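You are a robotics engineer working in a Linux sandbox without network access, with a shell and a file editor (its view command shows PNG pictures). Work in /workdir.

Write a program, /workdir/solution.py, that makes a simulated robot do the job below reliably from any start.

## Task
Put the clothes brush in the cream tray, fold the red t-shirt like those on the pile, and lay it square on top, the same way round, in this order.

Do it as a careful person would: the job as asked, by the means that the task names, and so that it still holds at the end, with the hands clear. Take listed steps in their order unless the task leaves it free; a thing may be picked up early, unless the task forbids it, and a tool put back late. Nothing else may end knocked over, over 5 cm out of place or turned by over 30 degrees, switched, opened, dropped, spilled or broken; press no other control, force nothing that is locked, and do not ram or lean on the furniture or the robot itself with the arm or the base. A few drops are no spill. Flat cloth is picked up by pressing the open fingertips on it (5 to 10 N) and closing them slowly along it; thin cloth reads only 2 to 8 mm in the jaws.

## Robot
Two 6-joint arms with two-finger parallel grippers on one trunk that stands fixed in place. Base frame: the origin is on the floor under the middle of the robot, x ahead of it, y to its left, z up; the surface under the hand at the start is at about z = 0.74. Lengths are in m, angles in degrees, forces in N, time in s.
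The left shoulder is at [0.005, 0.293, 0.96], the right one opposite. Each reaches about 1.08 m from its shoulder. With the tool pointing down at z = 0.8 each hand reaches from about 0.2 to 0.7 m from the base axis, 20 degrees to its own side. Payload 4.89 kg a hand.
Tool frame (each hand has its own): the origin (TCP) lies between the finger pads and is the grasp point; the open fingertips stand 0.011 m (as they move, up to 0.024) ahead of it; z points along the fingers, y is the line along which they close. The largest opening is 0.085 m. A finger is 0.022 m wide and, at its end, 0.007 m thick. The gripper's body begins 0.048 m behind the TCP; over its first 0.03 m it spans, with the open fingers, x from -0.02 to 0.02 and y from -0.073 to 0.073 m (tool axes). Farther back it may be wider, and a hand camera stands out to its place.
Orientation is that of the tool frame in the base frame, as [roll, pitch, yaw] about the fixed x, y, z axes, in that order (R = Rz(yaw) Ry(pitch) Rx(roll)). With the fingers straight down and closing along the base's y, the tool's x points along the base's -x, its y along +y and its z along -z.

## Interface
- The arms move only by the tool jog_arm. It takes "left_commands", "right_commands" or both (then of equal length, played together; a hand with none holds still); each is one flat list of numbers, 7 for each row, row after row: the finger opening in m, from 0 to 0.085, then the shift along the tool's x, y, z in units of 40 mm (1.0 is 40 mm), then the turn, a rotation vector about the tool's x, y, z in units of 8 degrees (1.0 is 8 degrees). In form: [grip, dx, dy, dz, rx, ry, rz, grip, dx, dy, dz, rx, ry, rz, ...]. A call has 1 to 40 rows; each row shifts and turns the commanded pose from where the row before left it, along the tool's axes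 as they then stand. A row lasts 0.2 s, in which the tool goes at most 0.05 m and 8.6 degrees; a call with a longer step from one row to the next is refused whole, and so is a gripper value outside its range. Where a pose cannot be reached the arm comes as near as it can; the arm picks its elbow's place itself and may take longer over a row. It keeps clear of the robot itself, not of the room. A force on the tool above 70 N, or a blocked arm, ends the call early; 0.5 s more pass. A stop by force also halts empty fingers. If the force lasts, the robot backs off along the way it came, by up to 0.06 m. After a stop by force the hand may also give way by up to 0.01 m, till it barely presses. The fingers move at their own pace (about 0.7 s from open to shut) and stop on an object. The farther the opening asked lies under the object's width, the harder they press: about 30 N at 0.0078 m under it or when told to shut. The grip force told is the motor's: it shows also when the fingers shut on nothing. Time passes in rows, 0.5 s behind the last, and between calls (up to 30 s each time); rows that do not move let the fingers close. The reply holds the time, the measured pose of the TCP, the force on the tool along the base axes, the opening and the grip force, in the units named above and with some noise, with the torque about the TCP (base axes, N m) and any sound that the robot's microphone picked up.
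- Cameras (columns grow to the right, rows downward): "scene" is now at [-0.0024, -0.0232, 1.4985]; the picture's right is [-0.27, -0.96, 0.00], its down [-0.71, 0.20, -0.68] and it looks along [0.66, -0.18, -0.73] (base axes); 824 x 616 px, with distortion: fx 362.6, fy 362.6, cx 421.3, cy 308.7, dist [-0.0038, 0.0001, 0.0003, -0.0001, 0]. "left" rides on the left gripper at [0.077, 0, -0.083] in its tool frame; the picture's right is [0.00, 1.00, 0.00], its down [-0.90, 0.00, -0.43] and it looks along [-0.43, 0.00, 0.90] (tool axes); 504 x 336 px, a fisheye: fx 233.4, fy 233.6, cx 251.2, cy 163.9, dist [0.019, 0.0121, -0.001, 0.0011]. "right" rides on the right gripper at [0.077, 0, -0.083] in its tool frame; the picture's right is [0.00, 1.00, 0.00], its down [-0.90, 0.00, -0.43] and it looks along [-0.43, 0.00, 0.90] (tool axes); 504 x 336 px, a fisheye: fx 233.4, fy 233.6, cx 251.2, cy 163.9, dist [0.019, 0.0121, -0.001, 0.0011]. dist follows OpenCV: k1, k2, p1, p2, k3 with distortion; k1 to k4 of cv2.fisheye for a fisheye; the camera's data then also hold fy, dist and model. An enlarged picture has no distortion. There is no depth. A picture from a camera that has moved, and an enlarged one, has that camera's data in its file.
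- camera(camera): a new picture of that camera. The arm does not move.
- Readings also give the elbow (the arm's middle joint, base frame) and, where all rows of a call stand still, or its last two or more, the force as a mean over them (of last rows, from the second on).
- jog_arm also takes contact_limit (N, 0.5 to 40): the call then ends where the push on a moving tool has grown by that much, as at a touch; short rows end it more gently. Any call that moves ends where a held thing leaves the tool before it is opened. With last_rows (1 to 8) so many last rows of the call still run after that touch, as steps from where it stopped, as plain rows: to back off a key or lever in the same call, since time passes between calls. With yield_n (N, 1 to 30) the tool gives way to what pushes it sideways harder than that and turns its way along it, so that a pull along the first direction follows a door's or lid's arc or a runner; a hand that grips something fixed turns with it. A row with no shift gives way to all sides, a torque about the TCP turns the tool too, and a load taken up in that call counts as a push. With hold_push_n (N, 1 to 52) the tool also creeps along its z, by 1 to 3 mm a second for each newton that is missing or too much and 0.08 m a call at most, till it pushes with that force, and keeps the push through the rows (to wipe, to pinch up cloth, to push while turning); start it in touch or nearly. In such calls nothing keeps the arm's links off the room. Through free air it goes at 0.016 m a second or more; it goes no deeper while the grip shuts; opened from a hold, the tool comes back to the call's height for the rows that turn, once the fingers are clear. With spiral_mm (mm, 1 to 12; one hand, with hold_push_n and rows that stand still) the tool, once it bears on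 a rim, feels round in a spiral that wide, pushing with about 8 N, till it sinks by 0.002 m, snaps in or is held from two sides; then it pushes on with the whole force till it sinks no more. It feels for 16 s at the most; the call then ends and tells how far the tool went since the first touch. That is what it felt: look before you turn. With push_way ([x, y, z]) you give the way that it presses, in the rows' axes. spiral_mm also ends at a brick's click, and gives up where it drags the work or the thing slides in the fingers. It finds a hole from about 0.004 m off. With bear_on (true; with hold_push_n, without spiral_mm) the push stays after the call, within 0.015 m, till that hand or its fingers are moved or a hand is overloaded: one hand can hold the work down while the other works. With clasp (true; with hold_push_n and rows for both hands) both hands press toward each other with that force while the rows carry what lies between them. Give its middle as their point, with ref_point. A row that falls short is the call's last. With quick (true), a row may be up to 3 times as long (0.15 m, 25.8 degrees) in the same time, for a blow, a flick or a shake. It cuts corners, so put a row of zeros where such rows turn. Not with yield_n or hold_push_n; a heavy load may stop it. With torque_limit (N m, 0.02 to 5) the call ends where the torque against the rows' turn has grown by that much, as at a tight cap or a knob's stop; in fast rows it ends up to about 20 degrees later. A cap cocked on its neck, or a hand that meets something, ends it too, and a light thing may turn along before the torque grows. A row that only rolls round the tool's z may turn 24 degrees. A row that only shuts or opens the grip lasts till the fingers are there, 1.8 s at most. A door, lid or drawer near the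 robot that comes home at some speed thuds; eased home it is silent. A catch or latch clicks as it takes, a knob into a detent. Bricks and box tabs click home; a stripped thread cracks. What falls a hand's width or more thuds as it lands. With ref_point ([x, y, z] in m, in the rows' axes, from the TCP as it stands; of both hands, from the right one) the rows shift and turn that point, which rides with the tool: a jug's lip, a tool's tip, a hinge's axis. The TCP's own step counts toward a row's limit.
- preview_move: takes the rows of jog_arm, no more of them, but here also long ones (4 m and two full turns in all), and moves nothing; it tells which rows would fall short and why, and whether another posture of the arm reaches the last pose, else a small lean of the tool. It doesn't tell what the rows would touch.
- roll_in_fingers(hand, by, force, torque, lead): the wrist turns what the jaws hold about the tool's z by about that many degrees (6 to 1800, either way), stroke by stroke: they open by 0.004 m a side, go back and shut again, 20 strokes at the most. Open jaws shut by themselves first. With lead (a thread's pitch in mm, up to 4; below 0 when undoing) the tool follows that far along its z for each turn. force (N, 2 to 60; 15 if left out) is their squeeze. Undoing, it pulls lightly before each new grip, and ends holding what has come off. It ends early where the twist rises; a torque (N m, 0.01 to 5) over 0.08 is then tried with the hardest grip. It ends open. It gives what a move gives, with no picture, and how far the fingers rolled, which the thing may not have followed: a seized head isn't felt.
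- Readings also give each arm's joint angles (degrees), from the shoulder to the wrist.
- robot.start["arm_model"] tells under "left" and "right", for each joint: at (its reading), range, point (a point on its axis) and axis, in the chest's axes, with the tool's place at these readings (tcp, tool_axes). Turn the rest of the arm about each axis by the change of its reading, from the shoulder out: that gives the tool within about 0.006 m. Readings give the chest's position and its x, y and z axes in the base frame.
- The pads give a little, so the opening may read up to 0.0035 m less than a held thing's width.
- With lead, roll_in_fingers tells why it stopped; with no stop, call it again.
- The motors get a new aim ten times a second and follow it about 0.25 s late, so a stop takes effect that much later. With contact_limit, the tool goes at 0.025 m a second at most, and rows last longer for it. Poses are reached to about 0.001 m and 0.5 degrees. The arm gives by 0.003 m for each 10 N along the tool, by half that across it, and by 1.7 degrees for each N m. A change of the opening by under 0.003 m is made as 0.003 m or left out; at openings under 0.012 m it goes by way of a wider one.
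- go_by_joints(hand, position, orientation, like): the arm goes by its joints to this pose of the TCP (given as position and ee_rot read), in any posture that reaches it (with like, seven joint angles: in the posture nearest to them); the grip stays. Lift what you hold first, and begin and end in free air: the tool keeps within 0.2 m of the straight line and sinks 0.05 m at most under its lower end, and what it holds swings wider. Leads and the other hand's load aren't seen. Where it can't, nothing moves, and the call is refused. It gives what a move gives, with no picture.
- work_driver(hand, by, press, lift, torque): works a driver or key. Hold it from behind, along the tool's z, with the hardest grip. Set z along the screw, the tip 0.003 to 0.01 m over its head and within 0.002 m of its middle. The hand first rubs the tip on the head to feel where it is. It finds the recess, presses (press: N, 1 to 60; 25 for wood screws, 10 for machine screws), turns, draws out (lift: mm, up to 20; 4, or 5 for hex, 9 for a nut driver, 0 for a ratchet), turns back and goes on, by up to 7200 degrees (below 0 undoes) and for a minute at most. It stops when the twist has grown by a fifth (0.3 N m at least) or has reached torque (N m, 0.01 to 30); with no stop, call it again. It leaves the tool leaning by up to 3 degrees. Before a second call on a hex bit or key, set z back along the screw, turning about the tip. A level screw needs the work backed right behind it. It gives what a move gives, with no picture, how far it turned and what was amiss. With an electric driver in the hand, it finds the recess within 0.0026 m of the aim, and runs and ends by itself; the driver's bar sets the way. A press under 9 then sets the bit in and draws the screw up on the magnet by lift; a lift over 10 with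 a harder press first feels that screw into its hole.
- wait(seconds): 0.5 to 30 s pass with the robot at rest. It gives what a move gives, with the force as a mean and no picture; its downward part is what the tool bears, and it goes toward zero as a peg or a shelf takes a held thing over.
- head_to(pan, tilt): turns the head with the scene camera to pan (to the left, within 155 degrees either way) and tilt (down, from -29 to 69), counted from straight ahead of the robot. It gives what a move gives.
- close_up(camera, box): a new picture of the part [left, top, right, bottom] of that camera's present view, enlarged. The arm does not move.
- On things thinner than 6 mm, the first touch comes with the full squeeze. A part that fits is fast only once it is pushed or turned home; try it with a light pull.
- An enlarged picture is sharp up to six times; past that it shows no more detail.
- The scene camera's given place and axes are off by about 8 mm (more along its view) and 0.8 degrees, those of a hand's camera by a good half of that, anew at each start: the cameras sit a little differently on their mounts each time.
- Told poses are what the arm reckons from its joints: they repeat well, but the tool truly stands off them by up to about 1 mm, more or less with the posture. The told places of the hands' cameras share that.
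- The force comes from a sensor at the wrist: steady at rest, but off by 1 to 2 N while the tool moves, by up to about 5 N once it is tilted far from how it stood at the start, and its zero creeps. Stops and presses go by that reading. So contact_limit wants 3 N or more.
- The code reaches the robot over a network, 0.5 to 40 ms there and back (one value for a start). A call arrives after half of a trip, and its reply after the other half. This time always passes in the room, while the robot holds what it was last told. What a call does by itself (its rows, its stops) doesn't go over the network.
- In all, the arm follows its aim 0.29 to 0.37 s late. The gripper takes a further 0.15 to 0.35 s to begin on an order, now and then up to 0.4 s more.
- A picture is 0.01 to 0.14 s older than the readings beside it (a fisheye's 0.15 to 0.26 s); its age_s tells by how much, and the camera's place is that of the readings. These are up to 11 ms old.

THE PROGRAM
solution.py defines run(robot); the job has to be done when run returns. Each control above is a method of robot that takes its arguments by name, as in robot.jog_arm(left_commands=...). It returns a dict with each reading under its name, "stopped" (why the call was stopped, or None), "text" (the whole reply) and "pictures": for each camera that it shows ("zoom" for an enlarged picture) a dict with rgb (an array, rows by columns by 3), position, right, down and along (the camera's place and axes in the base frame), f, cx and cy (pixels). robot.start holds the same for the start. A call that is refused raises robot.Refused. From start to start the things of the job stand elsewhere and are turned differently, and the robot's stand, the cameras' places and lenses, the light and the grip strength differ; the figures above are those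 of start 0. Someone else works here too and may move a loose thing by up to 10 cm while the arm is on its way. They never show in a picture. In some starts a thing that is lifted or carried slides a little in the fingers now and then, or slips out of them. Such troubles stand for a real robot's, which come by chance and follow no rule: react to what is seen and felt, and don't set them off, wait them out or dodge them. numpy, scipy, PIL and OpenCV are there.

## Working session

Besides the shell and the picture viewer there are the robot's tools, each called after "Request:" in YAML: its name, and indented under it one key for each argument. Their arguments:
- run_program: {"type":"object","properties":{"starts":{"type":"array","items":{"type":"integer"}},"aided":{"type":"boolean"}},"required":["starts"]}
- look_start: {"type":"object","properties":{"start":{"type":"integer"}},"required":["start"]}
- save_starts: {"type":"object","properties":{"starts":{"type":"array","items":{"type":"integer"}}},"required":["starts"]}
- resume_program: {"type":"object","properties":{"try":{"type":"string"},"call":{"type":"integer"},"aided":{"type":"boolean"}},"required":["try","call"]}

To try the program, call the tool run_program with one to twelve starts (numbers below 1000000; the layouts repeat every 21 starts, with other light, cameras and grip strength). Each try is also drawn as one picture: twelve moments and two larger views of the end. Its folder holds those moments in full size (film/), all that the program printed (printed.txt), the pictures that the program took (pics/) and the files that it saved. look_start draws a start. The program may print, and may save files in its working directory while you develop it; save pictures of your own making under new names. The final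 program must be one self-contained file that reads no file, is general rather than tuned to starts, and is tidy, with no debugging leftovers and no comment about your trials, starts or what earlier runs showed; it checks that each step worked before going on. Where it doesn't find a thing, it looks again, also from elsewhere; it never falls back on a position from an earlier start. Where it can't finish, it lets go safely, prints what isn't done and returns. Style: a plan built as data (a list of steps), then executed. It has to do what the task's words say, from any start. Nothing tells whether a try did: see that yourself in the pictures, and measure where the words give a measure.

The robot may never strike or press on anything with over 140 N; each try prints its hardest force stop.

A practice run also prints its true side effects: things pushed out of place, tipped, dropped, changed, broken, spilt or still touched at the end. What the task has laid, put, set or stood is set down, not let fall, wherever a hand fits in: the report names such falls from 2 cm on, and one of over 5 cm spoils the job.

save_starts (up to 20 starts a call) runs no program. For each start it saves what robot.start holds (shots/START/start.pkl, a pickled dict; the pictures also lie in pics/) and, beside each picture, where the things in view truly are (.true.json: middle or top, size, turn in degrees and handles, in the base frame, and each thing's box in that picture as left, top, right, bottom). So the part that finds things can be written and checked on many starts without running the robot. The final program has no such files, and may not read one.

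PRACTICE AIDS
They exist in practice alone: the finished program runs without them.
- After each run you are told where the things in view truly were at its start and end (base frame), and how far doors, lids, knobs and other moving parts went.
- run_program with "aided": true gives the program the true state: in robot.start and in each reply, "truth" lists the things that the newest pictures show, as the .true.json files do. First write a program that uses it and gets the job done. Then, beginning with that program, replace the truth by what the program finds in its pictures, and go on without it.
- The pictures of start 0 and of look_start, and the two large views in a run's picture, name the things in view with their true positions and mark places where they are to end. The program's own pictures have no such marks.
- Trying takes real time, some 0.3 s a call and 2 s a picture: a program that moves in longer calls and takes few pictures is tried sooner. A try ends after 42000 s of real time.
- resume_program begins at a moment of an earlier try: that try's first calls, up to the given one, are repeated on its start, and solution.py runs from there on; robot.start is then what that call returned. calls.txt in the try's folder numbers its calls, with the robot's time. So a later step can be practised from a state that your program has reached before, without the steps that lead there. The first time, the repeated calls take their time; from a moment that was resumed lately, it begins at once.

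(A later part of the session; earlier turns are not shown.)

```bash
cd /workdir && cat src/s0_base.py src/s1_cloth.py
```

```text
"""Put the clothes brush in the tray, fold the red t-shirt and lay it square on the pile.

Lengths are in metres and angles in degrees; places are in the robot's base frame.
"""
from collections import Counter
from functools import cached_property
from typing import Callable, NamedTuple

import cv2
import numpy as np
from scipy import ndimage
from scipy.optimize import least_squares
from scipy.spatial.transform import Rotation
from scipy.stats import siegelslopes

HANDS = ("left", "right")
OTHER = {"left": "right", "right": "left"}
SIDE = {"left": 1.0, "right": -1.0}
ARM_BASE = {h: np.array([0.06, 0.42 * SIDE[h], 0.96]) for h in HANDS}
TABLE_Z = 0.74
UP = np.array([0.0, 0.0, 1.0])

# Sizes: length, width, height.
TABLE = (0.8, 1.5)
TRAY = (0.19, 0.10, 0.022)
BRUSH = (0.13, 0.042, 0.03)
PILE = (0.372, 0.286, 0.039)

# The flat t-shirt as (from the hem, to the side): hem corner, armpit, cuff ends, shoulder, collar tip, back of the neck.
HALF_SHIRT = np.array([(0, 0.243), (0.43, 0.243), (0.415, 0.285), (0.543, 0.366), (0.648, 0.205), (0.693, 0.075), (0.675, 0)])
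SHIRT = np.vstack([HALF_SHIRT, HALF_SHIRT[-2::-1] * [1, -1]])
SLEEVE_SPOTS = np.array([(0.595, 0.25), (0.595, -0.25)])

# The lettering on the chest: its middle from the pile's middle, and the angle of its main axis.
PRINT_ON_PILE = -0.035
PRINT_SLANT = 2.7


class Setback(Exception):
    """A step did not work out; the message says what was seen or felt."""


# ---------------------------------------------------------------- plane geometry

def unit(angle):
    a = np.radians(angle)
    return np.stack([np.cos(a), np.sin(a)], -1)


def angle_of(v):
    v = np.asarray(v)
    return np.degrees(np.arctan2(v[..., 1], v[..., 0]))


def wrap(angle, period=360.0):
    return (angle + period / 2) % period - period / 2


def norm(v):
    return np.linalg.norm(v, axis=-1)


def above(xy, height):
    """The points at this height over the table."""
    xy = np.asarray(xy, float)[..., :2]
    return np.concatenate([xy, (TABLE_Z + height + 0 * xy[..., 0])[..., None]], -1)


def subdivided(corners, step):
    """Points along the sides of a polygon."""
    sides = zip(corners, np.roll(corners, -1, 0))
    return np.vstack([np.linspace(a, b, 1 + int(norm(b - a) / step), endpoint=False) for a, b in sides])


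class Frame(NamedTuple):
    """A place and a heading on the table; its own coordinates are (ahead, left)."""
    origin: np.ndarray
    yaw: float

    @property
    def ahead(self):
        return unit(self.yaw)

    @property
    def left(self):
        return unit(self.yaw + 90)

    def world(self, local):
        return self.origin + np.asarray(local, float) @ np.stack([self.ahead, self.left])

    def local(self, points):
        return (np.asarray(points, float)[..., :2] - self.origin) @ np.stack([self.ahead, self.left], 1)

    def at(self, ahead, left, height=0.0):
        return above(self.world([ahead, left]), height)

    def moved(self, ahead, left, turn=0.0):
        return Frame(self.world([ahead, left]), self.yaw + turn)

    def box(self, size, margin=0.0):
        return self.world((np.asarray(size[:2]) / 2 + margin) * [[1, 1], [1, -1], [-1, -1], [-1, 1]])

    def beyond(self, points, size):
        """How far the points lie outside a box of this size; below zero inside it."""
        excess = abs(self.local(points)) - np.asarray(size[:2]) / 2
        return norm(np.maximum(excess, 0)) + np.minimum(excess.max(-1), 0)


# ---------------------------------------------------------------- the arms

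class Pose(NamedTuple):
    """A hand's aim. What is None stays as it is.

    yaw is the heading of the slit between the fingers, tilt the level vector
    (in degrees) by which the fingertips lean out of the vertical.
    """
    pos: np.ndarray = None
    yaw: float = None
    tilt: np.ndarray = None
    grip: float = None

    def after(self, before):
        return Pose(*(b if a is None else np.asarray(a, float) for a, b in zip(self, before)))

    def towards(self, goal, share):
        return Pose(*(a + share * (b - a) for a, b in zip(self[:3], goal[:3])), goal.grip)

    def shifted(self, by):
        return self._replace(pos=self.pos + by)

    def raised_to(self, height):
        return self.shifted(max(TABLE_Z + height - self.pos[2], 0.002) * UP)

    @property
    def rotation(self):
        return tool_rotation(self.yaw, self.tilt)

    @property
    def along(self):
        return self.rotation.apply(UP)


UPRIGHT = np.zeros(2)
LINKS = [(0.062, 7), (0.066, 3), (0.048, 9), (0.048, 4), (0.048, 3), (0.045, 5), (0.027, 4), (0.018, 3), (0.022, 2)]
BALL_RADII = np.concatenate([np.full(count, radius) for radius, count in LINKS])
FINGER_BALLS = slice(-9, -2)
TILTS = np.array([(a, b) for a in range(-80, 81, 8) for b in range(-80, 81, 8) if np.hypot(a, b) <= 80], float)


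def tool_rotation(yaw, tilt):
    tilt = np.radians(tilt)
    lean = np.stack([tilt[..., 1], -tilt[..., 0], 0 * tilt[..., 0]], -1)
    turn = np.radians(yaw)[..., None] * UP
    return Rotation.from_rotvec(lean) * Rotation.from_rotvec(turn) * Rotation.from_rotvec([0, np.pi, 0])


def finger_reach(opening):
    """How far the fingertips stand ahead of the TCP."""
    return np.interp(opening, [0, 0.015, 0.03, 0.045, 0.06, 0.085], [0.0236, 0.0239, 0.0234, 0.0213, 0.0185, 0.0106])


def bearing(hand, point):
    return angle_of(np.asarray(point)[..., :2] - ARM_BASE[hand][:2])


def arm_posture(hand, pos, yaw, tilt):
    """For each yaw and tilt: a cost of the strain on the joints, and the middles of balls that cover the arm."""
    x, y, z = np.moveaxis(tool_rotation(yaw, tilt).as_matrix(), 2, 0)
    base = ARM_BASE[hand] + 0 * z
    wrist3 = pos - 0.242 * z
    radius = np.maximum(norm((wrist3 - base)[:, :2]), 0.14)
    heading = bearing(hand, wrist3) + SIDE[hand] * np.degrees(np.arcsin(0.134 / radius))
    out = np.pad(unit(heading), ((0, 0), (0, 1)))
    aside = SIDE[hand] * np.cross(UP, out)
    link = SIDE[hand] * np.cross(z, aside)
    bend = norm(link)
    link /= np.maximum(bend, 1e-6)[:, None]
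    wrist2 = wrist3 - 0.1 * link
    wrist1 = wrist2 + 0.134 * aside
    span = norm(wrist1 - base)
    lift = np.arctan2((wrist1 - base)[:, 2], ((wrist1 - base) * out).sum(1))
    lift += np.arccos(np.clip((span ** 2 + 0.425 ** 2 - 0.392 ** 2) / (2 * 0.425 * span), -1, 1))
    elbow = base + 0.425 * (np.cos(lift)[:, None] * out + np.sin(lift)[:, None] * UP)
    roll = np.degrees(np.arccos(np.clip(-(x * link).sum(1), -1, 1)))
    excess = [(span - 0.76, 600), (span - 0.805, 5e4), (0.33 - span, 600), (0.22 - span, 5e4), (0.25 - radius, 5e3),
              (0.5 - bend, 2e3), (roll - 160, 50), (abs(yaw - heading) - 160, 50)]
    strain = sum(weight * np.maximum(e, 0) for e, weight in excess)
    ends = [(base - 0.138 * aside, elbow - 0.138 * aside), (elbow - 0.15 * aside, elbow + 0.01 * aside), (elbow, wrist1),
            (wrist1 + 0.01 * aside, wrist2), (wrist2 - 0.025 * link, wrist3), (wrist3 - 0.025 * z, pos - 0.09 * z),
            (pos - 0.06 * z - 0.04 * y, pos - 0.06 * z + 0.04 * y), (pos - 0.03 * z, pos + 0.008 * z),
            (pos - 0.095 * z + 0.04 * x, pos - 0.092 * z + 0.082 * x)]
    balls = np.concatenate([np.linspace(a, b, count, axis=1) for (a, b), (_, count) in zip(ends, LINKS)], 1)
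    return strain, balls


def balls_at(hand, pose):
    return arm_posture(hand, pose.pos, np.array([pose.yaw]), np.array([pose.tilt]))[1][0]


def arm_gaps(postures, other):
    """The clearance between each of many postures of one arm and one posture of the other."""
    squared = (postures ** 2).sum(2)[..., None] + (other ** 2).sum(1) - 2 * postures @ other.T
    return (np.sqrt(np.maximum(squared, 0)) - BALL_RADII[:, None] - BALL_RADII).min((1, 2))


class Options(NamedTuple):
    """Poses that a hand could take, and what each of them costs."""
    pos: np.ndarray
    yaw: np.ndarray
    tilt: np.ndarray
    cost: np.ndarray


def options_near(pose):
    """Poses turned and leant about the fingertips."""
    turns = np.repeat([0.0, -15, 15, -35, 35, -60, 60], len(TILTS))
    leans = np.tile(TILTS, (7, 1))
    cost = 1.5 * abs(turns) + 0.5 * norm(leans) + 0.4 * abs(leans @ unit(pose.yaw))
    turned = Pose(None, pose.yaw + turns, pose.tilt + leans)
    return Options(pose.pos + finger_reach(0) * (pose.along - turned.along), turned.yaw, turned.tilt, cost)


def resting_options(hand, now):
    """Upright poses high over the table and beside the robot."""
    turn, radius, height = (a.ravel() for a in np.meshgrid(np.arange(-30.0, 101, 10), np.arange(0.36, 0.85, 0.08), [0.28, 0.4]))
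    pos = above(ARM_BASE[hand][:2] + radius[:, None] * unit(SIDE[hand] * turn), height)
    return Options(pos, SIDE[hand] * turn, np.zeros((len(pos), 2)), 20 * norm(pos - now.pos))


class Arms:
    """Moves both hands along straight legs; the tools lean as far as reach and clearance ask."""

    def __init__(self, robot):
        self.robot = robot
        self.reply = robot.start
        self.walls, self.things = [], {}
        self.holding = set()
        self.aim = {}
        for hand in HANDS:
            shut = self.reply[hand + "_grasp_force"] > 5
            self.aim[hand] = self.measured(hand, 0.0 if shut else float(np.clip(self.opening(hand), 0, 0.085)))

    def opening(self, hand):
        return self.reply[hand + "_opening"]

    def force(self, hand):
        return np.array(self.reply[hand + "_wrist_force"], float)

    def measured(self, hand, grip=None):
        pos = np.array(self.reply[hand + "_position"], float)
        rotation = Rotation.from_euler("xyz", self.reply[hand + "_ee_rot"], degrees=True)
        z = rotation.apply(UP)
        tilt = np.degrees(np.arctan2(norm(z[:2]), -z[2])) * unit(angle_of(z))
        twist = (tool_rotation(0.0, tilt).inv() * rotation).as_rotvec(degrees=True)[2]
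        return Pose(pos, bearing(hand, pos) + wrap(-twist - bearing(hand, pos)), tilt, grip)

    def room_cost(self, balls):
        """Grows as an arm comes near the table top, a thing on it or a wall."""
        floor = balls[..., 2] - BALL_RADII - TABLE_Z
        for size, frame in self.things.items():
            floor -= max(size[2], 0.035) * (frame.beyond(balls, size) < BALL_RADII + 0.01)
        floor[:, FINGER_BALLS] = 1.0
        cost = 4e3 * np.maximum(0.012 - floor.min(1), 0)
        for point, inward in self.walls:
            gap = ((balls[..., :2] - point) @ inward - BALL_RADII).min(1)
            cost += 3e3 * np.maximum(0.03 - gap, 0) + 2e5 * np.maximum(-gap, 0)
        return cost

    def choose(self, options, poses):
        """The cheapest of each hand's options. A hand without options stands at its pose, or gives way if it is empty."""
        balls = {h: balls_at(h, poses[h]) for h in HANDS if h not in options}
        short, best = {}, {}
        for hand, o in options.items():
            strain, postures = arm_posture(hand, o.pos, o.yaw, o.tilt)
            cost = o.cost + strain + self.room_cost(postures)
            order = np.argsort(cost)[:500]
            short[hand] = (order, cost[order], postures[order])
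            best[hand], balls[hand] = order[0], postures[order[0]]
        if len(self.holding | set(options)) == 2 and arm_gaps(balls["left"][None], balls["right"])[0] < 0.035:
            for weight in (300, 1000, 5000):
                for hand, (order, cost, postures) in short.items():
                    k = np.argmin(cost + weight * np.maximum(0.035 - arm_gaps(postures, balls[OTHER[hand]]), 0))
                    best[hand], balls[hand] = order[k], postures[k]
        return {h: Pose(o.pos[best[h]], o.yaw[best[h]], o.tilt[best[h]], poses[h].grip) for h, o in options.items()}

    def is_easy(self, poses, hands, most):
        balls = {}
        for hand, pose in poses.items():
            strain, balls[hand] = arm_posture(hand, pose.pos, np.array([pose.yaw]), np.array([pose.tilt]))
            if hand in hands and (strain + self.room_cost(balls[hand]))[0] > most:
                return False
        return len(self.holding | set(hands)) < 2 or arm_gaps(balls["left"], balls["right"][0])[0] > 0.025

    def eased(self, poses, hands, most):
        if self.is_easy(poses, hands, most):
            return poses
        return {**poses, **self.choose({h: options_near(poses[h]) for h in hands}, poses)}

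    def trace(self, legs, step):
        """The poses of both hands, row by row.

        A leg maps hands to poses. It may also give its own "step" (the way in
        one row), and "exact" if the tools are not to lean otherwise than told.
        """
        now, rows = dict(self.aim), []
        for leg in legs:
            hands = [h for h in HANDS if h in leg]
            goal = {h: leg.get(h, Pose()).after(now[h]) for h in HANDS}
            stations = [goal]
            if not leg.get("exact"):
                goal = self.eased(goal, hands, 5)
                count = int(max(max(norm(goal[h].pos - now[h].pos) / 0.07, abs(goal[h].yaw - now[h].yaw) / 25) for h in hands)) + 1
                between = ({h: now[h].towards(goal[h], k / count) for h in HANDS} for k in range(1, count))
                between = [(poses, self.eased(poses, hands, 60)) for poses in between]
                stations = [eased for poses, eased in between if eased is not poses] + [goal]
            for station in stations:
                count = max(max(norm(station[h].pos - now[h].pos) / leg.get("step", step),
                                (abs(station[h].yaw - now[h].yaw) ** 1.5 + norm(station[h].tilt - now[h].tilt) ** 1.5) ** (2 / 3) / 8.2)
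                            for h in hands)
                count = max(1, int(np.ceil(count - 1e-6)))
                rows += [{h: now[h].towards(station[h], k / count) for h in HANDS} for k in range(1, count + 1)]
                now = station
        return rows

    def give_way(self, hand, rows):
        """Take this empty hand aside if the other arm needs its room for these rows."""
        way = np.vstack([balls_at(OTHER[hand], row[OTHER[hand]]) for row in [self.aim] + rows[::-2]])

        def gaps(postures):
            return np.min([arm_gaps(postures, balls) for balls in way.reshape(-1, len(BALL_RADII), 3)], 0)

        if gaps(balls_at(hand, self.aim[hand])[None])[0] < 0.03:
            rest = resting_options(hand, self.aim[hand])
            crowding = 3e3 * np.maximum(0.12 - gaps(arm_posture(hand, *rest[:3])[1]), 0)
            legs = [{hand: self.aim[hand].raised_to(0.2)}, self.choose({hand: rest._replace(cost=rest.cost + crowding)}, self.aim)]
            self.play([hand], self.trace(legs, 0.049))

    def commands(self, rows):
        """The rows as steps of jog_arm; one that turns a tool too far is halved."""
        now, pending, steps = self.aim, list(rows), []
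        while pending:
            row = pending[0]
            turns = {h: (now[h].rotation.inv() * row[h].rotation).as_rotvec(degrees=True) for h in HANDS}
            if max(norm(t) for t in turns.values()) > 8.5:
                pending.insert(0, {h: now[h].towards(row[h], 0.5) for h in HANDS})
                continue
            shifts = {h: now[h].rotation.inv().apply(row[h].pos - now[h].pos) for h in HANDS}
            steps.append((row, {h: [float(v) for v in (row[h].grip, *shifts[h] / 0.04, *turns[h] / 8)] for h in HANDS}))
            now = pending.pop(0)
        return steps

    def move(self, *legs, step=0.049, pressing=False, **limits):
        """Go along the legs and tell whether the hands got there. A pressing hand is meant to lag behind its aim."""
        hands = [h for h in HANDS if any(h in leg for leg in legs)]
        rows = self.trace(legs, step)
        for idle in set(HANDS) - set(hands) - self.holding:
            self.give_way(idle, rows)
            rows = [{**row, idle: self.aim[idle]} for row in rows]
        return self.play(hands, rows, pressing, **limits)

    def play(self, hands, rows, pressing=False, **limits):
        steps = self.commands(rows)
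        for first in range(0, len(steps), 40):
            part = steps[first:first + 40]
            self.reply = self.robot.jog_arm(**{h + "_commands": [v for _, c in part for v in c[h]] for h in hands}, **limits)
            self.aim = dict(part[-1][0])
            reached = {h: self.measured(h, self.aim[h].grip) for h in hands}
            cut_short = bool(self.reply["stopped"]) or "out of reach" in self.reply["text"] or any(
                norm(p.pos - self.aim[h].pos) > 0.02 or (p.rotation.inv() * self.aim[h].rotation).magnitude() > 0.07
                for h, p in reached.items())
            if cut_short or not pressing:
                self.aim.update(reached)
            if cut_short:
                return False
        return True

    def go(self, *legs, **options):
        """A move that has to get through."""
        if not self.move(*legs, **options):
            raise Setback(f"a move was cut short ({self.reply['stopped'] or 'out of reach'})")


# ---------------------------------------------------------------- handling cloth

def touching(pose, xy, height, opening):
    """The pose with its fingertips, open so wide, round this place and the lower one at this height over the table."""
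    slopes = abs(pose.rotation.as_matrix()[..., 2, :2])
    foot = above(xy, height) + (0.009 * slopes[..., 0] + opening / 2 * slopes[..., 1])[..., None] * UP
    return pose._replace(pos=foot - finger_reach(opening)[..., None] * pose.along, grip=opening)


def pinch_options(hand, xy, pleat, firmness):
    """Poses with both fingertips level; firmness is how much the pleat's heading matters."""
    yaw, lean = (a.ravel() for a in np.meshgrid(pleat + np.arange(-360.0, 361, 10), np.arange(-40.0, 41, 10)))
    poses = touching(Pose(None, yaw, lean[:, None] * unit(yaw)), xy, 0.004, 0.0)
    cost = firmness * abs(wrap(yaw - pleat, 180)) + 0.7 * abs(lean) + 0.1 * abs(yaw - bearing(hand, xy))
    return Options(poses.pos, yaw, poses.tilt, cost)


def press_and_shut(arms, spots, thickness, firmness, opening=0.05):
    """Press the open fingertips on the cloth and shut them slowly."""
    poses = arms.choose({h: pinch_options(h, *spots[h], firmness) for h in spots}, arms.aim)
    height = {h: thickness - 0.002 for h in spots}

    def at(rise, gap, sway=0.0, **more):
        return dict({h: touching(poses[h], spots[h][0] + sway * unit(poses[h].yaw), height[h] + rise, gap) for h in spots}, **more)

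    arms.go(at(0.09, opening), at(0.02, opening, exact=True))
    idle = {h: arms.force(h)[2] for h in spots}
    arms.move(at(0.006, opening, exact=True), at(0, opening, exact=True), pressing=True)
    for _ in range(8):
        missing = {h: 7.5 - arms.force(h)[2] + idle[h] for h in spots}
        if max(map(abs, missing.values())) < 2.3:
            break
        for hand in spots:
            height[hand] -= np.clip(0.00033 * missing[hand], -0.004, 0.003)
        arms.move(at(0, opening, exact=True), pressing=True)
    gaps = opening * np.array([0.75, 0.5, 0.25, 0, 0, 0, 0])
    for _ in range(3):
        # A row that sways a little keeps its usual length instead of waiting for the fingers.
        if arms.move(*(at(0.0001 * k, gap, 0.0012 * (1 - k % 2), exact=True) for k, gap in enumerate(gaps)), pressing=True):
            break
        gaps = gaps[-4:]
    print("pinch", {h: (round(poses[h].yaw), round(norm(poses[h].tilt)), "z %.4f" % height[h], round(7.5 - missing[h], 1), arms.opening(h), arms.reply[h + "_grasp_force"]) for h in spots}, arms.reply["time"])  # DEV


def has_cloth(arms, hand):
    return arms.opening(hand) > 0.0012


def pinch(arms, spots, thickness=0.002, firmness=1.0):
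    """Pinch the cloth up a little; again, farther in, where a hand comes up empty.

    spots maps hands to a place and the heading into the cloth there, along which the pleat is to run.
    """
    for _ in range(3):
        press_and_shut(arms, spots, thickness, firmness)
        arms.move(dict({h: arms.aim[h].shifted(0.025 * UP) for h in spots}, exact=True))
        print("   lifted", {h: (arms.opening(h), arms.reply[h + "_grasp_force"]) for h in spots})  # DEV
        arms.holding |= {h for h in spots if has_cloth(arms, h)}
        spots = {h: (xy + 0.008 * unit(heading), heading) for h, (xy, heading) in spots.items() if h not in arms.holding}
        if not spots:
            return
    raise Setback("the fingers do not get hold of the cloth")


def let_go(arms, hands=HANDS, opening=0.03):
    """Open a little and draw the fingers out backwards."""
    back = {h: arms.aim[h].shifted(-0.045 * arms.aim[h].along)._replace(grip=opening) for h in hands}
    arms.move(dict({h: Pose(grip=opening) for h in hands}, exact=True), dict(back, exact=True, step=0.025),
              {h: back[h].shifted(0.05 * UP) for h in hands})
    arms.holding -= set(hands)


def carry(arms, *legs, **options):
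    """A move with cloth in the hands that has to get through and keep the cloth."""
    arrived = arms.move(*legs, **options)
    for hand in arms.holding:
        if not has_cloth(arms, hand):
            raise Setback(f"the {hand} hand has lost the shirt")
    if not arrived:
        raise Setback(f"a move with the shirt was cut short ({arms.reply['stopped'] or 'out of reach'})")


class Hold:
    """Cloth between both hands. Its frame lies midway between them, with the left hand on its left."""

    def __init__(self, arms):
        left, right = (arms.aim[h].pos[:2] for h in HANDS)
        self.arms, self.width = arms, norm(left - right)
        self.frame = Frame((left + right) / 2, wrap(angle_of(left - right) - 90))
        self.yaw = {h: arms.aim[h].yaw - self.frame.yaw for h in HANDS}
        self.tilt = {h: self.frame.local(self.frame.origin + arms.aim[h].tilt) for h in HANDS}

    def straighten_hands(self):
        self.yaw, self.tilt = {h: 0.0 for h in HANDS}, {h: UPRIGHT for h in HANDS}

    def at(self, frame, ahead, height, lean=0.0):
        """The leg that brings the hands level across the frame, the fingertips leaning ahead."""
        tilts = {h: frame.world(self.tilt[h] + [lean, 0]) - frame.origin for h in HANDS}
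        return {h: Pose(frame.at(ahead, SIDE[h] * self.width / 2, height), frame.yaw + self.yaw[h], tilts[h]) for h in HANDS}

    def tension(self):  # DEV
        across = self.arms.aim["left"].pos - self.arms.aim["right"].pos  # DEV
        return (self.arms.force("right") - self.arms.force("left")) @ across / norm(across) / 2  # DEV
  # DEV
    def lay(self, frame, way, step, opening):
        """Go along a way of (ahead, height, lean), slacken the cloth and let it go."""
        legs = [self.at(frame, *stop) for stop in way]
        self.width *= 0.965
        carry(self.arms, *legs, self.at(frame, *way[-1]), step=step)
        let_go(self.arms, opening=opening)

    def tauten(self, most, force):
        """Draw the hands apart till the cloth between them is taut."""
        arms, across = self.arms, np.append(Hold(self.arms).frame.left, 0)
        arms.move(dict({h: arms.aim[h].shifted(SIDE[h] * (most - self.width) / 2 * across) for h in HANDS}, exact=True), step=0.02, contact_limit=force)
        self.width = Hold(arms).width
        print("taut %.3f" % Hold(arms).width, "T %.1f" % self.tension(), arms.reply["time"])  # DEV
```

```bash
cd /workdir && cat src/s2_camera.py src/s3_find.py src/s4_shirt.py
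```

```text
# ---------------------------------------------------------------- pictures

class Picture:
    """A picture with its camera, whose told place is put right by a small turn and shift (mount)."""

    def __init__(self, data, mount=np.zeros(6), arm_balls=()):
        self.data = data
        self.arm_balls = arm_balls
        told = np.stack([data["right"], data["down"], data["along"]], 1)
        self.axes = told @ Rotation.from_rotvec(mount[:3]).as_matrix()
        self.position = np.asarray(data["position"]) + told @ mount[3:]
        self.shape = data["rgb"].shape[:2]

    def pixels(self, points):
        d = self.data
        x, y, z = np.moveaxis((np.asarray(points, float) - self.position) @ self.axes, -1, 0)
        a, b = x / np.maximum(z, 1e-3), y / np.maximum(z, 1e-3)
        if d.get("model") == "fisheye":
            off_axis = np.hypot(x, y) + 1e-12
            angle = np.arctan2(off_axis, z)
            scale = angle * np.polyval([*d["dist"][::-1], 1], angle ** 2) / off_axis
            a, b = x * scale, y * scale
        elif d.get("dist") is not None:
            k1, k2, p1, p2, k3 = d["dist"]
            a, b = np.clip(a, -20, 20), np.clip(b, -20, 20)
            r2 = np.minimum(a * a + b * b, 3)
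            radial = np.polyval([k3, k2, k1, 1], r2)
            a, b = a * radial + 2 * p1 * a * b + p2 * (r2 + 2 * a * a), b * radial + p1 * (r2 + 2 * b * b) + 2 * p2 * a * b
        return np.clip(np.stack([d["cx"] + d["f"] * a, d["cy"] + d.get("fy", d["f"]) * b], -1), -3e4, 3e4)

    def span(self, length, xy):
        """About how many pixels this length takes up at a place on the table."""
        return round(length * self.data["f"] / norm(above(xy, 0.0) - self.position))

    def sample(self, image, points):
        """The values of an image of this picture's size at a grid of points."""
        pixels = self.pixels(points).astype(np.float32)
        return cv2.remap(image.astype(np.float32), pixels[..., 0], pixels[..., 1], cv2.INTER_LINEAR)

    def cover(self, solids):
        """The pixels taken up by convex solids, each given by points."""
        mask = np.zeros(self.shape, np.uint8)
        for points in solids:
            points = points[(points - self.position) @ self.axes[:, 2] > 0.02]
            if len(points):
                cv2.fillConvexPoly(mask, cv2.convexHull(self.pixels(points).astype(np.int32)), 1)
        return mask > 0

    @cached_property
    def channels(self):
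        """The logarithms of red, green and blue."""
        return np.moveaxis(np.log(cv2.GaussianBlur(self.data["rgb"].astype(np.float32), (0, 0), 0.8) + 4), 2, 0)

    @cached_property
    def hidden(self):
        """The pixels that the arms may take up."""
        rims = []
        for balls in self.arm_balls:
            for middle, radius in zip(balls, BALL_RADII + 0.012):
                across = np.linalg.svd((middle - self.position)[None])[2][1:]
                rims.append(middle + radius * unit(np.arange(0, 360, 30)) @ across)
        return self.cover(rims)

    @cached_property
    def red(self):
        r, g, b = self.channels
        return (r - g - 1.2 * np.maximum(g - b, 0) > 0.4) & (r > np.log(22))


def block(frame, size, margin=0.0):
    """The corners of a box that stands on the table."""
    corners = frame.box(size, margin)
    return np.vstack([above(corners, 0.0), above(corners, size[2])])


def share_hidden(eye, points, postures, balls=slice(None)):
    """For each posture of an arm, the share of the points that it hides from the eye."""
    lengths = norm(points - eye)
    middles = postures[:, balls] - eye
    along = middles @ ((points - eye) / lengths[:, None]).T
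    nearest = np.clip(along, 0, lengths)
    squared = (middles ** 2).sum(2)[..., None] - 2 * nearest * along + nearest ** 2
    return (squared < (BALL_RADII[balls, None] + 0.02) ** 2).any(1).mean(1)


class Eyes:
    """The scene camera on the head, and the cameras on the hands."""

    def __init__(self, robot, arms):
        self.robot, self.arms = robot, arms
        self.mount = np.zeros(6)
        self.wide = self.look()

    def develop(self, data):
        return Picture(data, self.mount, [balls_at(h, self.arms.aim[h]) for h in HANDS])

    def look(self):
        self.wide = self.develop(self.robot.camera(camera="scene")["pictures"]["scene"])
        return self.wide

    def from_hand(self, hand):
        return Picture(self.robot.camera(camera=hand)["pictures"][hand])

    def turn_to(self, point):
        way = point - self.wide.position * UP
        self.robot.head_to(pan=float(angle_of(way)), tilt=float(min(np.degrees(np.arctan2(-way[2], norm(way[:2]))), 65)))
        return self.look()

    def close_up(self, points):
        """An enlarged picture that holds all the points; the head turns if it has to."""
        size = np.array(self.wide.shape[::-1])
        pixels = self.wide.pixels(points)
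        if (pixels < 0).any() or (pixels > size).any():
            pixels = self.turn_to(np.mean(points, 0)).pixels(points)
        box = np.clip([pixels.min(0), pixels.max(0)], 0, size)
        return self.develop(self.robot.close_up(camera="scene", box=[int(v) for v in box.ravel()])["pictures"]["zoom"])

    def clear_view(self, corners, hands=HANDS):
        """Take these hands out of the way, then give a close-up of the space between the corners."""
        corners = np.asarray(corners)
        points = np.unique((2 * corners[:, None] + corners).reshape(-1, 3) / 3, axis=0)
        arms, options = self.arms, {}
        for hand in hands:
            now = arms.aim[hand]
            if now.pos[2] > TABLE_Z + 0.2 and share_hidden(self.wide.position, points, balls_at(hand, now)[None])[0] == 0:
                continue
            rest = resting_options(hand, now)
            options[hand] = rest._replace(cost=rest.cost + 600 * share_hidden(self.wide.position, points, arm_posture(hand, *rest[:3])[1]))
        if options:
            arms.move({h: arms.aim[h].raised_to(0.2) for h in options}, arms.choose(options, arms.aim))
        return self.close_up(corners)


class Patch:
    """A square grid of places on the table."""

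    def __init__(self, middle, half, cell):
        self.corner, self.cell = np.asarray(middle[:2]) - half, cell
        ticks = np.arange(0, 2 * half, cell)
        self.xy = self.corner + np.stack(np.meshgrid(ticks, ticks, indexing="ij"), -1)

    def read(self, values, xy):
        index = np.moveaxis((np.asarray(xy) - self.corner) / self.cell, -1, 0)
        return ndimage.map_coordinates(values, index, order=1, mode="nearest")


def largest_blob(mask):
    labels, count = ndimage.label(mask)
    return labels == 1 + np.argmax(np.bincount(labels.ravel())[1:]) if count else mask > 0


class Silhouette:
    """The largest red shape round a place, seen from above as if it lay at this height."""

    def __init__(self, picture, middle, blind=False, height=0.005, half=0.6, table=None):
        self.patch = Patch(middle, half, 0.0025)
        mask = picture.sample(picture.red & ~np.asarray(blind), above(self.patch.xy, height)) > 0.5
        if table is not None:
            mask &= table.moved(-0.1, 0).beyond(self.patch.xy, (TABLE[0] + 0.2, TABLE[1])) < 0
        self.mask = ndimage.binary_fill_holes(largest_blob(ndimage.binary_opening(mask, np.ones((2, 2)))))
        self.points = self.patch.xy[self.mask]
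        self.area = len(self.points) * self.patch.cell ** 2

    @cached_property
    def depths(self):
        inside, outside = (cv2.distanceTransform(m.astype(np.uint8), cv2.DIST_L2, 5) for m in (self.mask, ~self.mask))
        return ndimage.gaussian_filter((inside - outside).astype(float), 1.0) * self.patch.cell

    def depth(self, xy):
        """How far the places lie inside the outline; below zero outside it."""
        return self.patch.read(self.depths, xy)

    def extent(self, start, way, most=0.7):
        """How far the shape reaches from each start along the way."""
        lengths = np.arange(0, most, 0.001)
        return ((self.depth(np.asarray(start)[..., None, :] + lengths[:, None] * way) > 0) * lengths).max(-1)


# ---------------------------------------------------------------- finding the rigid things

def find_table(picture):
    """The table's middle and heading, from where its colour begins and ends. The view has to be on the table."""
    sight = picture.axes[:, 2]
    middle = (picture.position + sight * (TABLE_Z - picture.position[2]) / sight[2])[:2]
    patch = Patch(middle, 1.15, 0.005)
    grid = above(patch.xy, 0.0)
    seen = picture.sample(~picture.hidden & ~ndimage.binary_dilation(picture.red, iterations=3), grid) > 0.99
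    colours = np.stack([cv2.GaussianBlur(picture.sample(c, grid), (0, 0), 0.8) for c in picture.channels], -1)
    change = colours - np.median(colours[seen & (norm(patch.xy - middle) < 0.3)], axis=0)
    shade = change.mean(2)
    likeness = np.exp(-(norm(change - shade[..., None]) / 0.07) ** 2 - (shade / 0.5) ** 2)
    slope = np.stack(np.gradient(likeness), -1)
    at_edge = ndimage.binary_erosion(seen, iterations=4) & (norm(slope) > 0.02)
    places, slope = patch.xy[at_edge], slope[at_edge]
    ticks = np.arange(-1.6, 1.6, 0.005)

    def rise(way, among=slice(None)):
        votes = np.histogram((places[among] - middle) @ way, ticks, weights=slope[among] @ way)[0]
        return ndimage.gaussian_filter1d(votes, 1.2)

    yaws = np.arange(-70, 70, 0.25)
    votes = np.array([rise(unit(yaw)) for yaw in yaws]) * (abs(ticks[1:] + 0.4) < 0.32)
    best, front = np.unravel_index(np.argmax(votes), votes.shape)
    table = Frame(middle, yaws[best]).moved(ticks[front] + 0.0025 + TABLE[0] / 2, 0)
    ends = ndimage.gaussian_filter1d(rise(table.left, abs(table.local(places)[:, 0]) < TABLE[0] / 2), 2.0)
    span = round(TABLE[1] / 0.005)
    return table.moved(0, ticks[np.argmax(ends[:-span] - ends[span:])] + TABLE[1] / 2)


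def best_box(picture, image, height, size, patch, yaws, table):
    """The box in which the image stands out most from a band round it: the contrast, and the box's frame."""
    plan = picture.sample(image, above(patch.xy, height)) * (table.beyond(patch.xy, TABLE) < 0.0)
    plan = cv2.GaussianBlur(plan, (0, 0), 0.03 * size[0] / patch.cell)
    centre = (len(plan) - 1) / 2
    inner, outer = (tuple(int((s + band) / patch.cell) // 2 * 2 + 1 for s in size[1::-1]) for band in (0, 0.04))
    share = np.prod(inner) / np.prod(outer)
    best = (-np.inf, None)
    for yaw in yaws:
        turned = cv2.warpAffine(plan, cv2.getRotationMatrix2D((centre, centre), -float(yaw), 1), plan.shape)
        contrast = (cv2.blur(turned, inner) - cv2.blur(turned, outer)) / (1 - share)
        peak = np.unravel_index(np.argmax(contrast), contrast.shape)
        if contrast[peak] > best[0]:
            best = (contrast[peak], Frame(patch.corner + centre * patch.cell, yaw).moved(*(np.array(peak) - centre) * patch.cell))
    return best


def find_box(picture, image, height, size, table, near, least, turn=90):
    """The frame of a box-shaped thing, sought near a place or on the whole table; None if none stands out enough."""
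    patch = Patch(table.origin, 0.9, 0.006) if near is None else Patch(near, 0.16 + 0.7 * size[0], 0.004)
    rough = best_box(picture, image, height, size, patch, table.yaw + np.arange(-turn, turn, 6), table)[1]
    patch = Patch(rough.origin, 0.04 + 0.7 * size[0], 0.0015)
    contrast, frame = best_box(picture, image, height, size, patch, rough.yaw + np.arange(-6, 6.1, 0.5), table)
    print("   box", size, "contrast %.2f" % contrast, frame)  # DEV
    return frame if contrast > least else None


def on_table(picture, table):
    """The pixels that show the table top or what lies on it."""
    return picture.cover([above(subdivided(table.box(TABLE, -0.03), 0.05), 0.0)]) & ~picture.hidden


def creaminess(picture, table):
    """From 0 to 1 for each pixel, as it is lighter and warmer than the table."""
    r, g, b = picture.channels
    cream, shown = r - b + (r + g + b) / 6, on_table(picture, table) & ~picture.red
    if not shown.any():
        return np.zeros(picture.shape)
    return np.clip((cream - np.median(cream[shown]) - 0.02) / 0.15, 0, 1) * (r > np.median(r[shown]) - 0.25) * (r - g < 0.6) * shown


def find_tray(picture, table, near=None, others=()):
    """The tray's frame. others are solids that may cover a part of it."""
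    image = np.where(picture.cover(others), 0.45, creaminess(picture, table))
    return find_box(picture, image, 0.012, (TRAY[0] + 0.012, TRAY[1] + 0.01), table, near, 0.35)


def tray_has_moved(picture, table, tray, hand_pose):
    """Whether some of the tray shows outside its known place; the hand and the brush in it may hide the rest."""
    brush = block(Frame(hand_pose.pos[:2], hand_pose.yaw), (*BRUSH[:2], 0.06), 0.02) + (hand_pose.pos[2] - TABLE_Z - 0.04) * UP
    patch = Patch(tray.origin, 0.2, 0.002)
    cream = picture.sample(creaminess(picture, table) * ~picture.cover([brush]), above(patch.xy, 0.012)) > 0.5
    astray = ndimage.binary_opening(cream & (tray.beyond(patch.xy, TRAY) > 0.012), np.ones((5, 5)))
    print("   astray", astray.sum() * patch.cell ** 2)  # DEV
    return astray.sum() * patch.cell ** 2 > 0.001


def find_print(picture, guess, height):
    """The frame of the pale lettering on a red shirt's chest; None unless all of it shows near the guess."""
    patch = Patch(guess.origin, 0.13, 0.002)
    green, cloth = (picture.sample(image, above(patch.xy, height)) for image in (picture.channels[1], picture.red))
    cloth = ndimage.binary_fill_holes(cloth > 0.5) & (norm(patch.xy - guess.origin) < 0.125)
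    letters = patch.xy[cloth & (green > np.median(green[cloth]) + 0.8)] if cloth.any() else []
    if len(letters) < 500:
        return None
    spreads, axes = np.linalg.eigh(np.cov(letters.T))
    print("   print", len(letters), letters.mean(0), np.sqrt(spreads), "%.1f" % wrap(angle_of(axes[:, 0]), 180))  # DEV
    if abs(np.sqrt(spreads) - [0.025, 0.04]).max() > 0.006:
        return None
    return Frame(letters.mean(0), guess.yaw + wrap(angle_of(axes[:, 0]) - PRINT_SLANT - guess.yaw, 180))


def find_pile(picture, table, near=None, top=PILE[2]):
    """The pile by its outline, and more exactly by its print while that is not covered."""
    image = np.where(picture.hidden, 0.4, ndimage.binary_fill_holes(picture.red))
    body = find_box(picture, image, 0.6 * top, np.add(PILE[:2], 0.8 * top - 0.026), table, near, 0.5, 36)
    for middle in (near, body and body.origin):
        if middle is not None and top == PILE[2]:
            lettering = find_print(picture, Frame(middle, table.yaw).moved(PRINT_ON_PILE, 0), top)
            if lettering:
                return lettering.moved(-PRINT_ON_PILE, 0)
    # The sloping shoulders leave the far corners empty, which draws the best box back.
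    return body and body.moved(0.01, 0)


def find_brush(picture, table, top, near=None):
    """The brush by its wooden back at the height top; if it has rolled over, by the wood and the dark bristles beside it."""
    shown, size = on_table(picture, table), np.add(BRUSH[:2], 0.004)
    r, g, b = picture.channels
    wood = np.clip((g - b - 0.5 * (r - g) - 0.17) / 0.25, 0, 1) * (r > np.log(50)) * shown
    upright = find_box(picture, wood, top - 0.005, size, table, near, 0.55)
    if upright is not None:
        return upright
    by_wood = ndimage.distance_transform_edt(~ndimage.binary_opening(wood > 0.7)) < picture.span(0.03, table.origin if near is None else near)
    bristles = by_wood & shown & ~picture.red & (picture.channels.max(0) < np.log(60))
    return find_box(picture, np.maximum(wood, bristles), top - 0.008, size, table, near, 0.38)


def find_fingertip(picture, pose):
    """The end of the nearer of two shut fingers: where it is, and where the picture shows it (None if it doesn't)."""
    x, y, z = pose.rotation.as_matrix().T
    end = pose.pos + finger_reach(0) * z + 0.007 * y * np.sign(y @ (picture.position - pose.pos))
    across, along = np.meshgrid(np.arange(-0.065, 0.065, 0.0005), np.arange(-0.065, 0.065, 0.0005))
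    grid = end + across[..., None] * x + along[..., None] * z
    pattern = np.ones((57, 81), np.float32)
    pattern[:33, 18:63] = 0
    match = cv2.matchTemplate(picture.sample(np.logaddexp(picture.channels.max(0), 3.0), grid), pattern, cv2.TM_CCOEFF_NORMED)
    row, column = np.unravel_index(np.argmax(match), match.shape)
    print("   tip %.2f" % match.max(), end, across[0, column + 40].round(4), along[row + 32, 0].round(4))  # DEV
    face_on = abs(y @ (end - picture.position)) > 0.7 * norm(end - picture.position)
    return end, picture.pixels(grid[row + 32, column + 40]) if face_on and match.max() > 0.78 else None


# ---------------------------------------------------------------- measuring the shirt

def hang_length(picture, top, pile):
    """How far the cloth hangs down below this point; None if the picture doesn't show it."""
    side = np.append(unit(angle_of(top - picture.position) + 90), 0)
    across, down = np.meshgrid(np.arange(-0.2, 0.2, 0.004), np.arange(0, top[2] - TABLE_Z + 0.04, 0.004))
    cloth = largest_blob(picture.sample(picture.red & ~picture.cover([pile]), top + across[..., None] * side - down[..., None] * UP) > 0.5)
    return down[cloth].max() if cloth.sum() > 200 else None


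def inside_edge(shirt, xy, inset):
    """The nearest place so far inside the outline, and the heading into the cloth there."""
    places = shirt.patch.xy[abs(shirt.depths - inset) < 0.002]
    if not len(places):
        raise Setback("the shirt is not where it was laid")
    spot = places[np.argmin(norm(places - xy))]
    ring = unit(np.arange(0, 360, 20))
    return spot, angle_of(shirt.depth(spot + 0.025 * ring) @ ring)


def find_tip(shirt, root, allowed=None):
    """Where to pinch the end of the cloth that lies farthest from the root, and the heading into the cloth."""
    points = shirt.points if allowed is None else shirt.points[allowed]
    if len(points) < 50:
        raise Setback("the shirt's end is not seen on the table")
    tip = points[np.argmax(norm(points - root))]
    heading = angle_of(shirt.points[norm(shirt.points - tip) < 0.05].mean(0) - tip)
    return tip + 0.028 * unit(heading), heading


def find_sleeves(shirt, line, width):
    """Where to pinch the sleeves of a shirt that hung between two hands and was laid down behind their line.

    It lies doubled along that line, so its outline tells which two points were held.
    """
    across = np.linspace(-0.45, 0.45, 28) * width
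    seen = shirt.extent(line.world([(0, s) for s in across]), -line.ahead)
    outline = subdivided(SHIRT, 0.012)
    inward = [0.38, 0] - outline[::2]
    holds = outline[::2] + 0.025 * inward / norm(inward)[:, None]
    best = None
    for left, right in holds[np.argwhere(abs(norm(holds[:, None] - holds) + 0.03 - min(width, 0.78)) < 0.07)]:
        fold, scale = Frame((left + right) / 2, angle_of(left - right) - 90), [1, width / norm(left - right)]
        depth, along = (fold.local(outline) * scale).T
        flaps = np.where(abs(along - across[:, None]) < 0.009, depth, 0)
        error = seen - abs(flaps).max(1)
        misfit = abs(error - np.median(error)).mean() + 0.15 * abs(np.median(error)) + 0.1 * abs(norm(left - right) - width)
        if best is None or misfit < best[0]:
            best = misfit, fold.local(SLEEVE_SPOTS) * scale, flaps, np.median(error), left, right
    if best is None or best[0] > 0.05:
        raise Setback("the shirt does not lie open enough to tell its sleeves")
    print("   fit %.3f shift %.3f" % (best[0], best[3]), best[4], best[5], best[1].tolist(), "seen", seen[::3])  # DEV
    spots, flaps, shift = best[1:4]
    found = {}
    for hand, (depth, along) in zip(HANDS, spots[np.argsort(-spots[:, 1])]):
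        other_flap = np.interp(along, across, (-np.sign(depth) * flaps).max(1))
        if abs(along) < width / 2 - 0.13 and abs(depth) < other_flap + 0.02:
            raise Setback("a sleeve lies under other cloth")
        found[hand] = inside_edge(shirt, line.world([-abs(depth) - shift, along]), 0.022)
    return found


def square_up(shirt, frame, stations):
    """The frame at the middle of the cloth's near edge, and the cloth's reach to either side at these distances from it."""
    across = np.linspace(-0.18, 0.18, 19)
    for _ in range(4):
        sides = np.array([shirt.extent(frame.world([(s, 0) for s in stations]), SIDE[h] * frame.left, 0.45) for h in HANDS])
        frame = frame.moved(0, np.median(sides[0] - sides[1]) / 2)
        edge = 0.2 - shirt.extent(frame.world([(0.2, s) for s in across]), -frame.ahead, 0.4)
        slope, offset = siegelslopes(edge, across)
        frame = frame.moved(offset, 0, -np.degrees(np.arctan(slope)))
    print("   squared", frame, "edge", (edge - offset - slope * across)[::2], "sides", sides.tolist())  # DEV
    if abs(edge - offset - slope * across).mean() > 0.012:
        raise Setback("the shirt's near edge is not straight")
    return frame, sides


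def follow(shirt, frame, outline):
    """The frame near the given one that lays this piece of outline on the cloth's edge."""
    def misfit(move):
        return shirt.depth(frame.moved(*move).world(outline))

    rough = min(((0, left, 0) for left in np.arange(-0.1, 0.15, 0.01)), key=lambda move: abs(misfit(move)).mean())
    fit = least_squares(misfit, rough, loss="soft_l1", f_scale=0.003, x_scale=[0.01, 0.01, 3])
    print("   follow", fit.x, "%.4f" % abs(fit.fun).mean())  # DEV
    if abs(fit.fun).mean() > 0.008:
        raise Setback("the shirt no longer lies as it was laid")
    return frame.moved(*fit.x)


def find_letters(picture, shirt, height=0.005):
    """The places at which the pale lettering shows on the cloth."""
    green = picture.sample(picture.channels[1], above(shirt.patch.xy, height))
    inside = shirt.depths > 0.03
    return shirt.patch.xy[inside & (green > np.median(green[shirt.mask]) + 0.9)] if inside.any() else np.zeros((0, 2))
```

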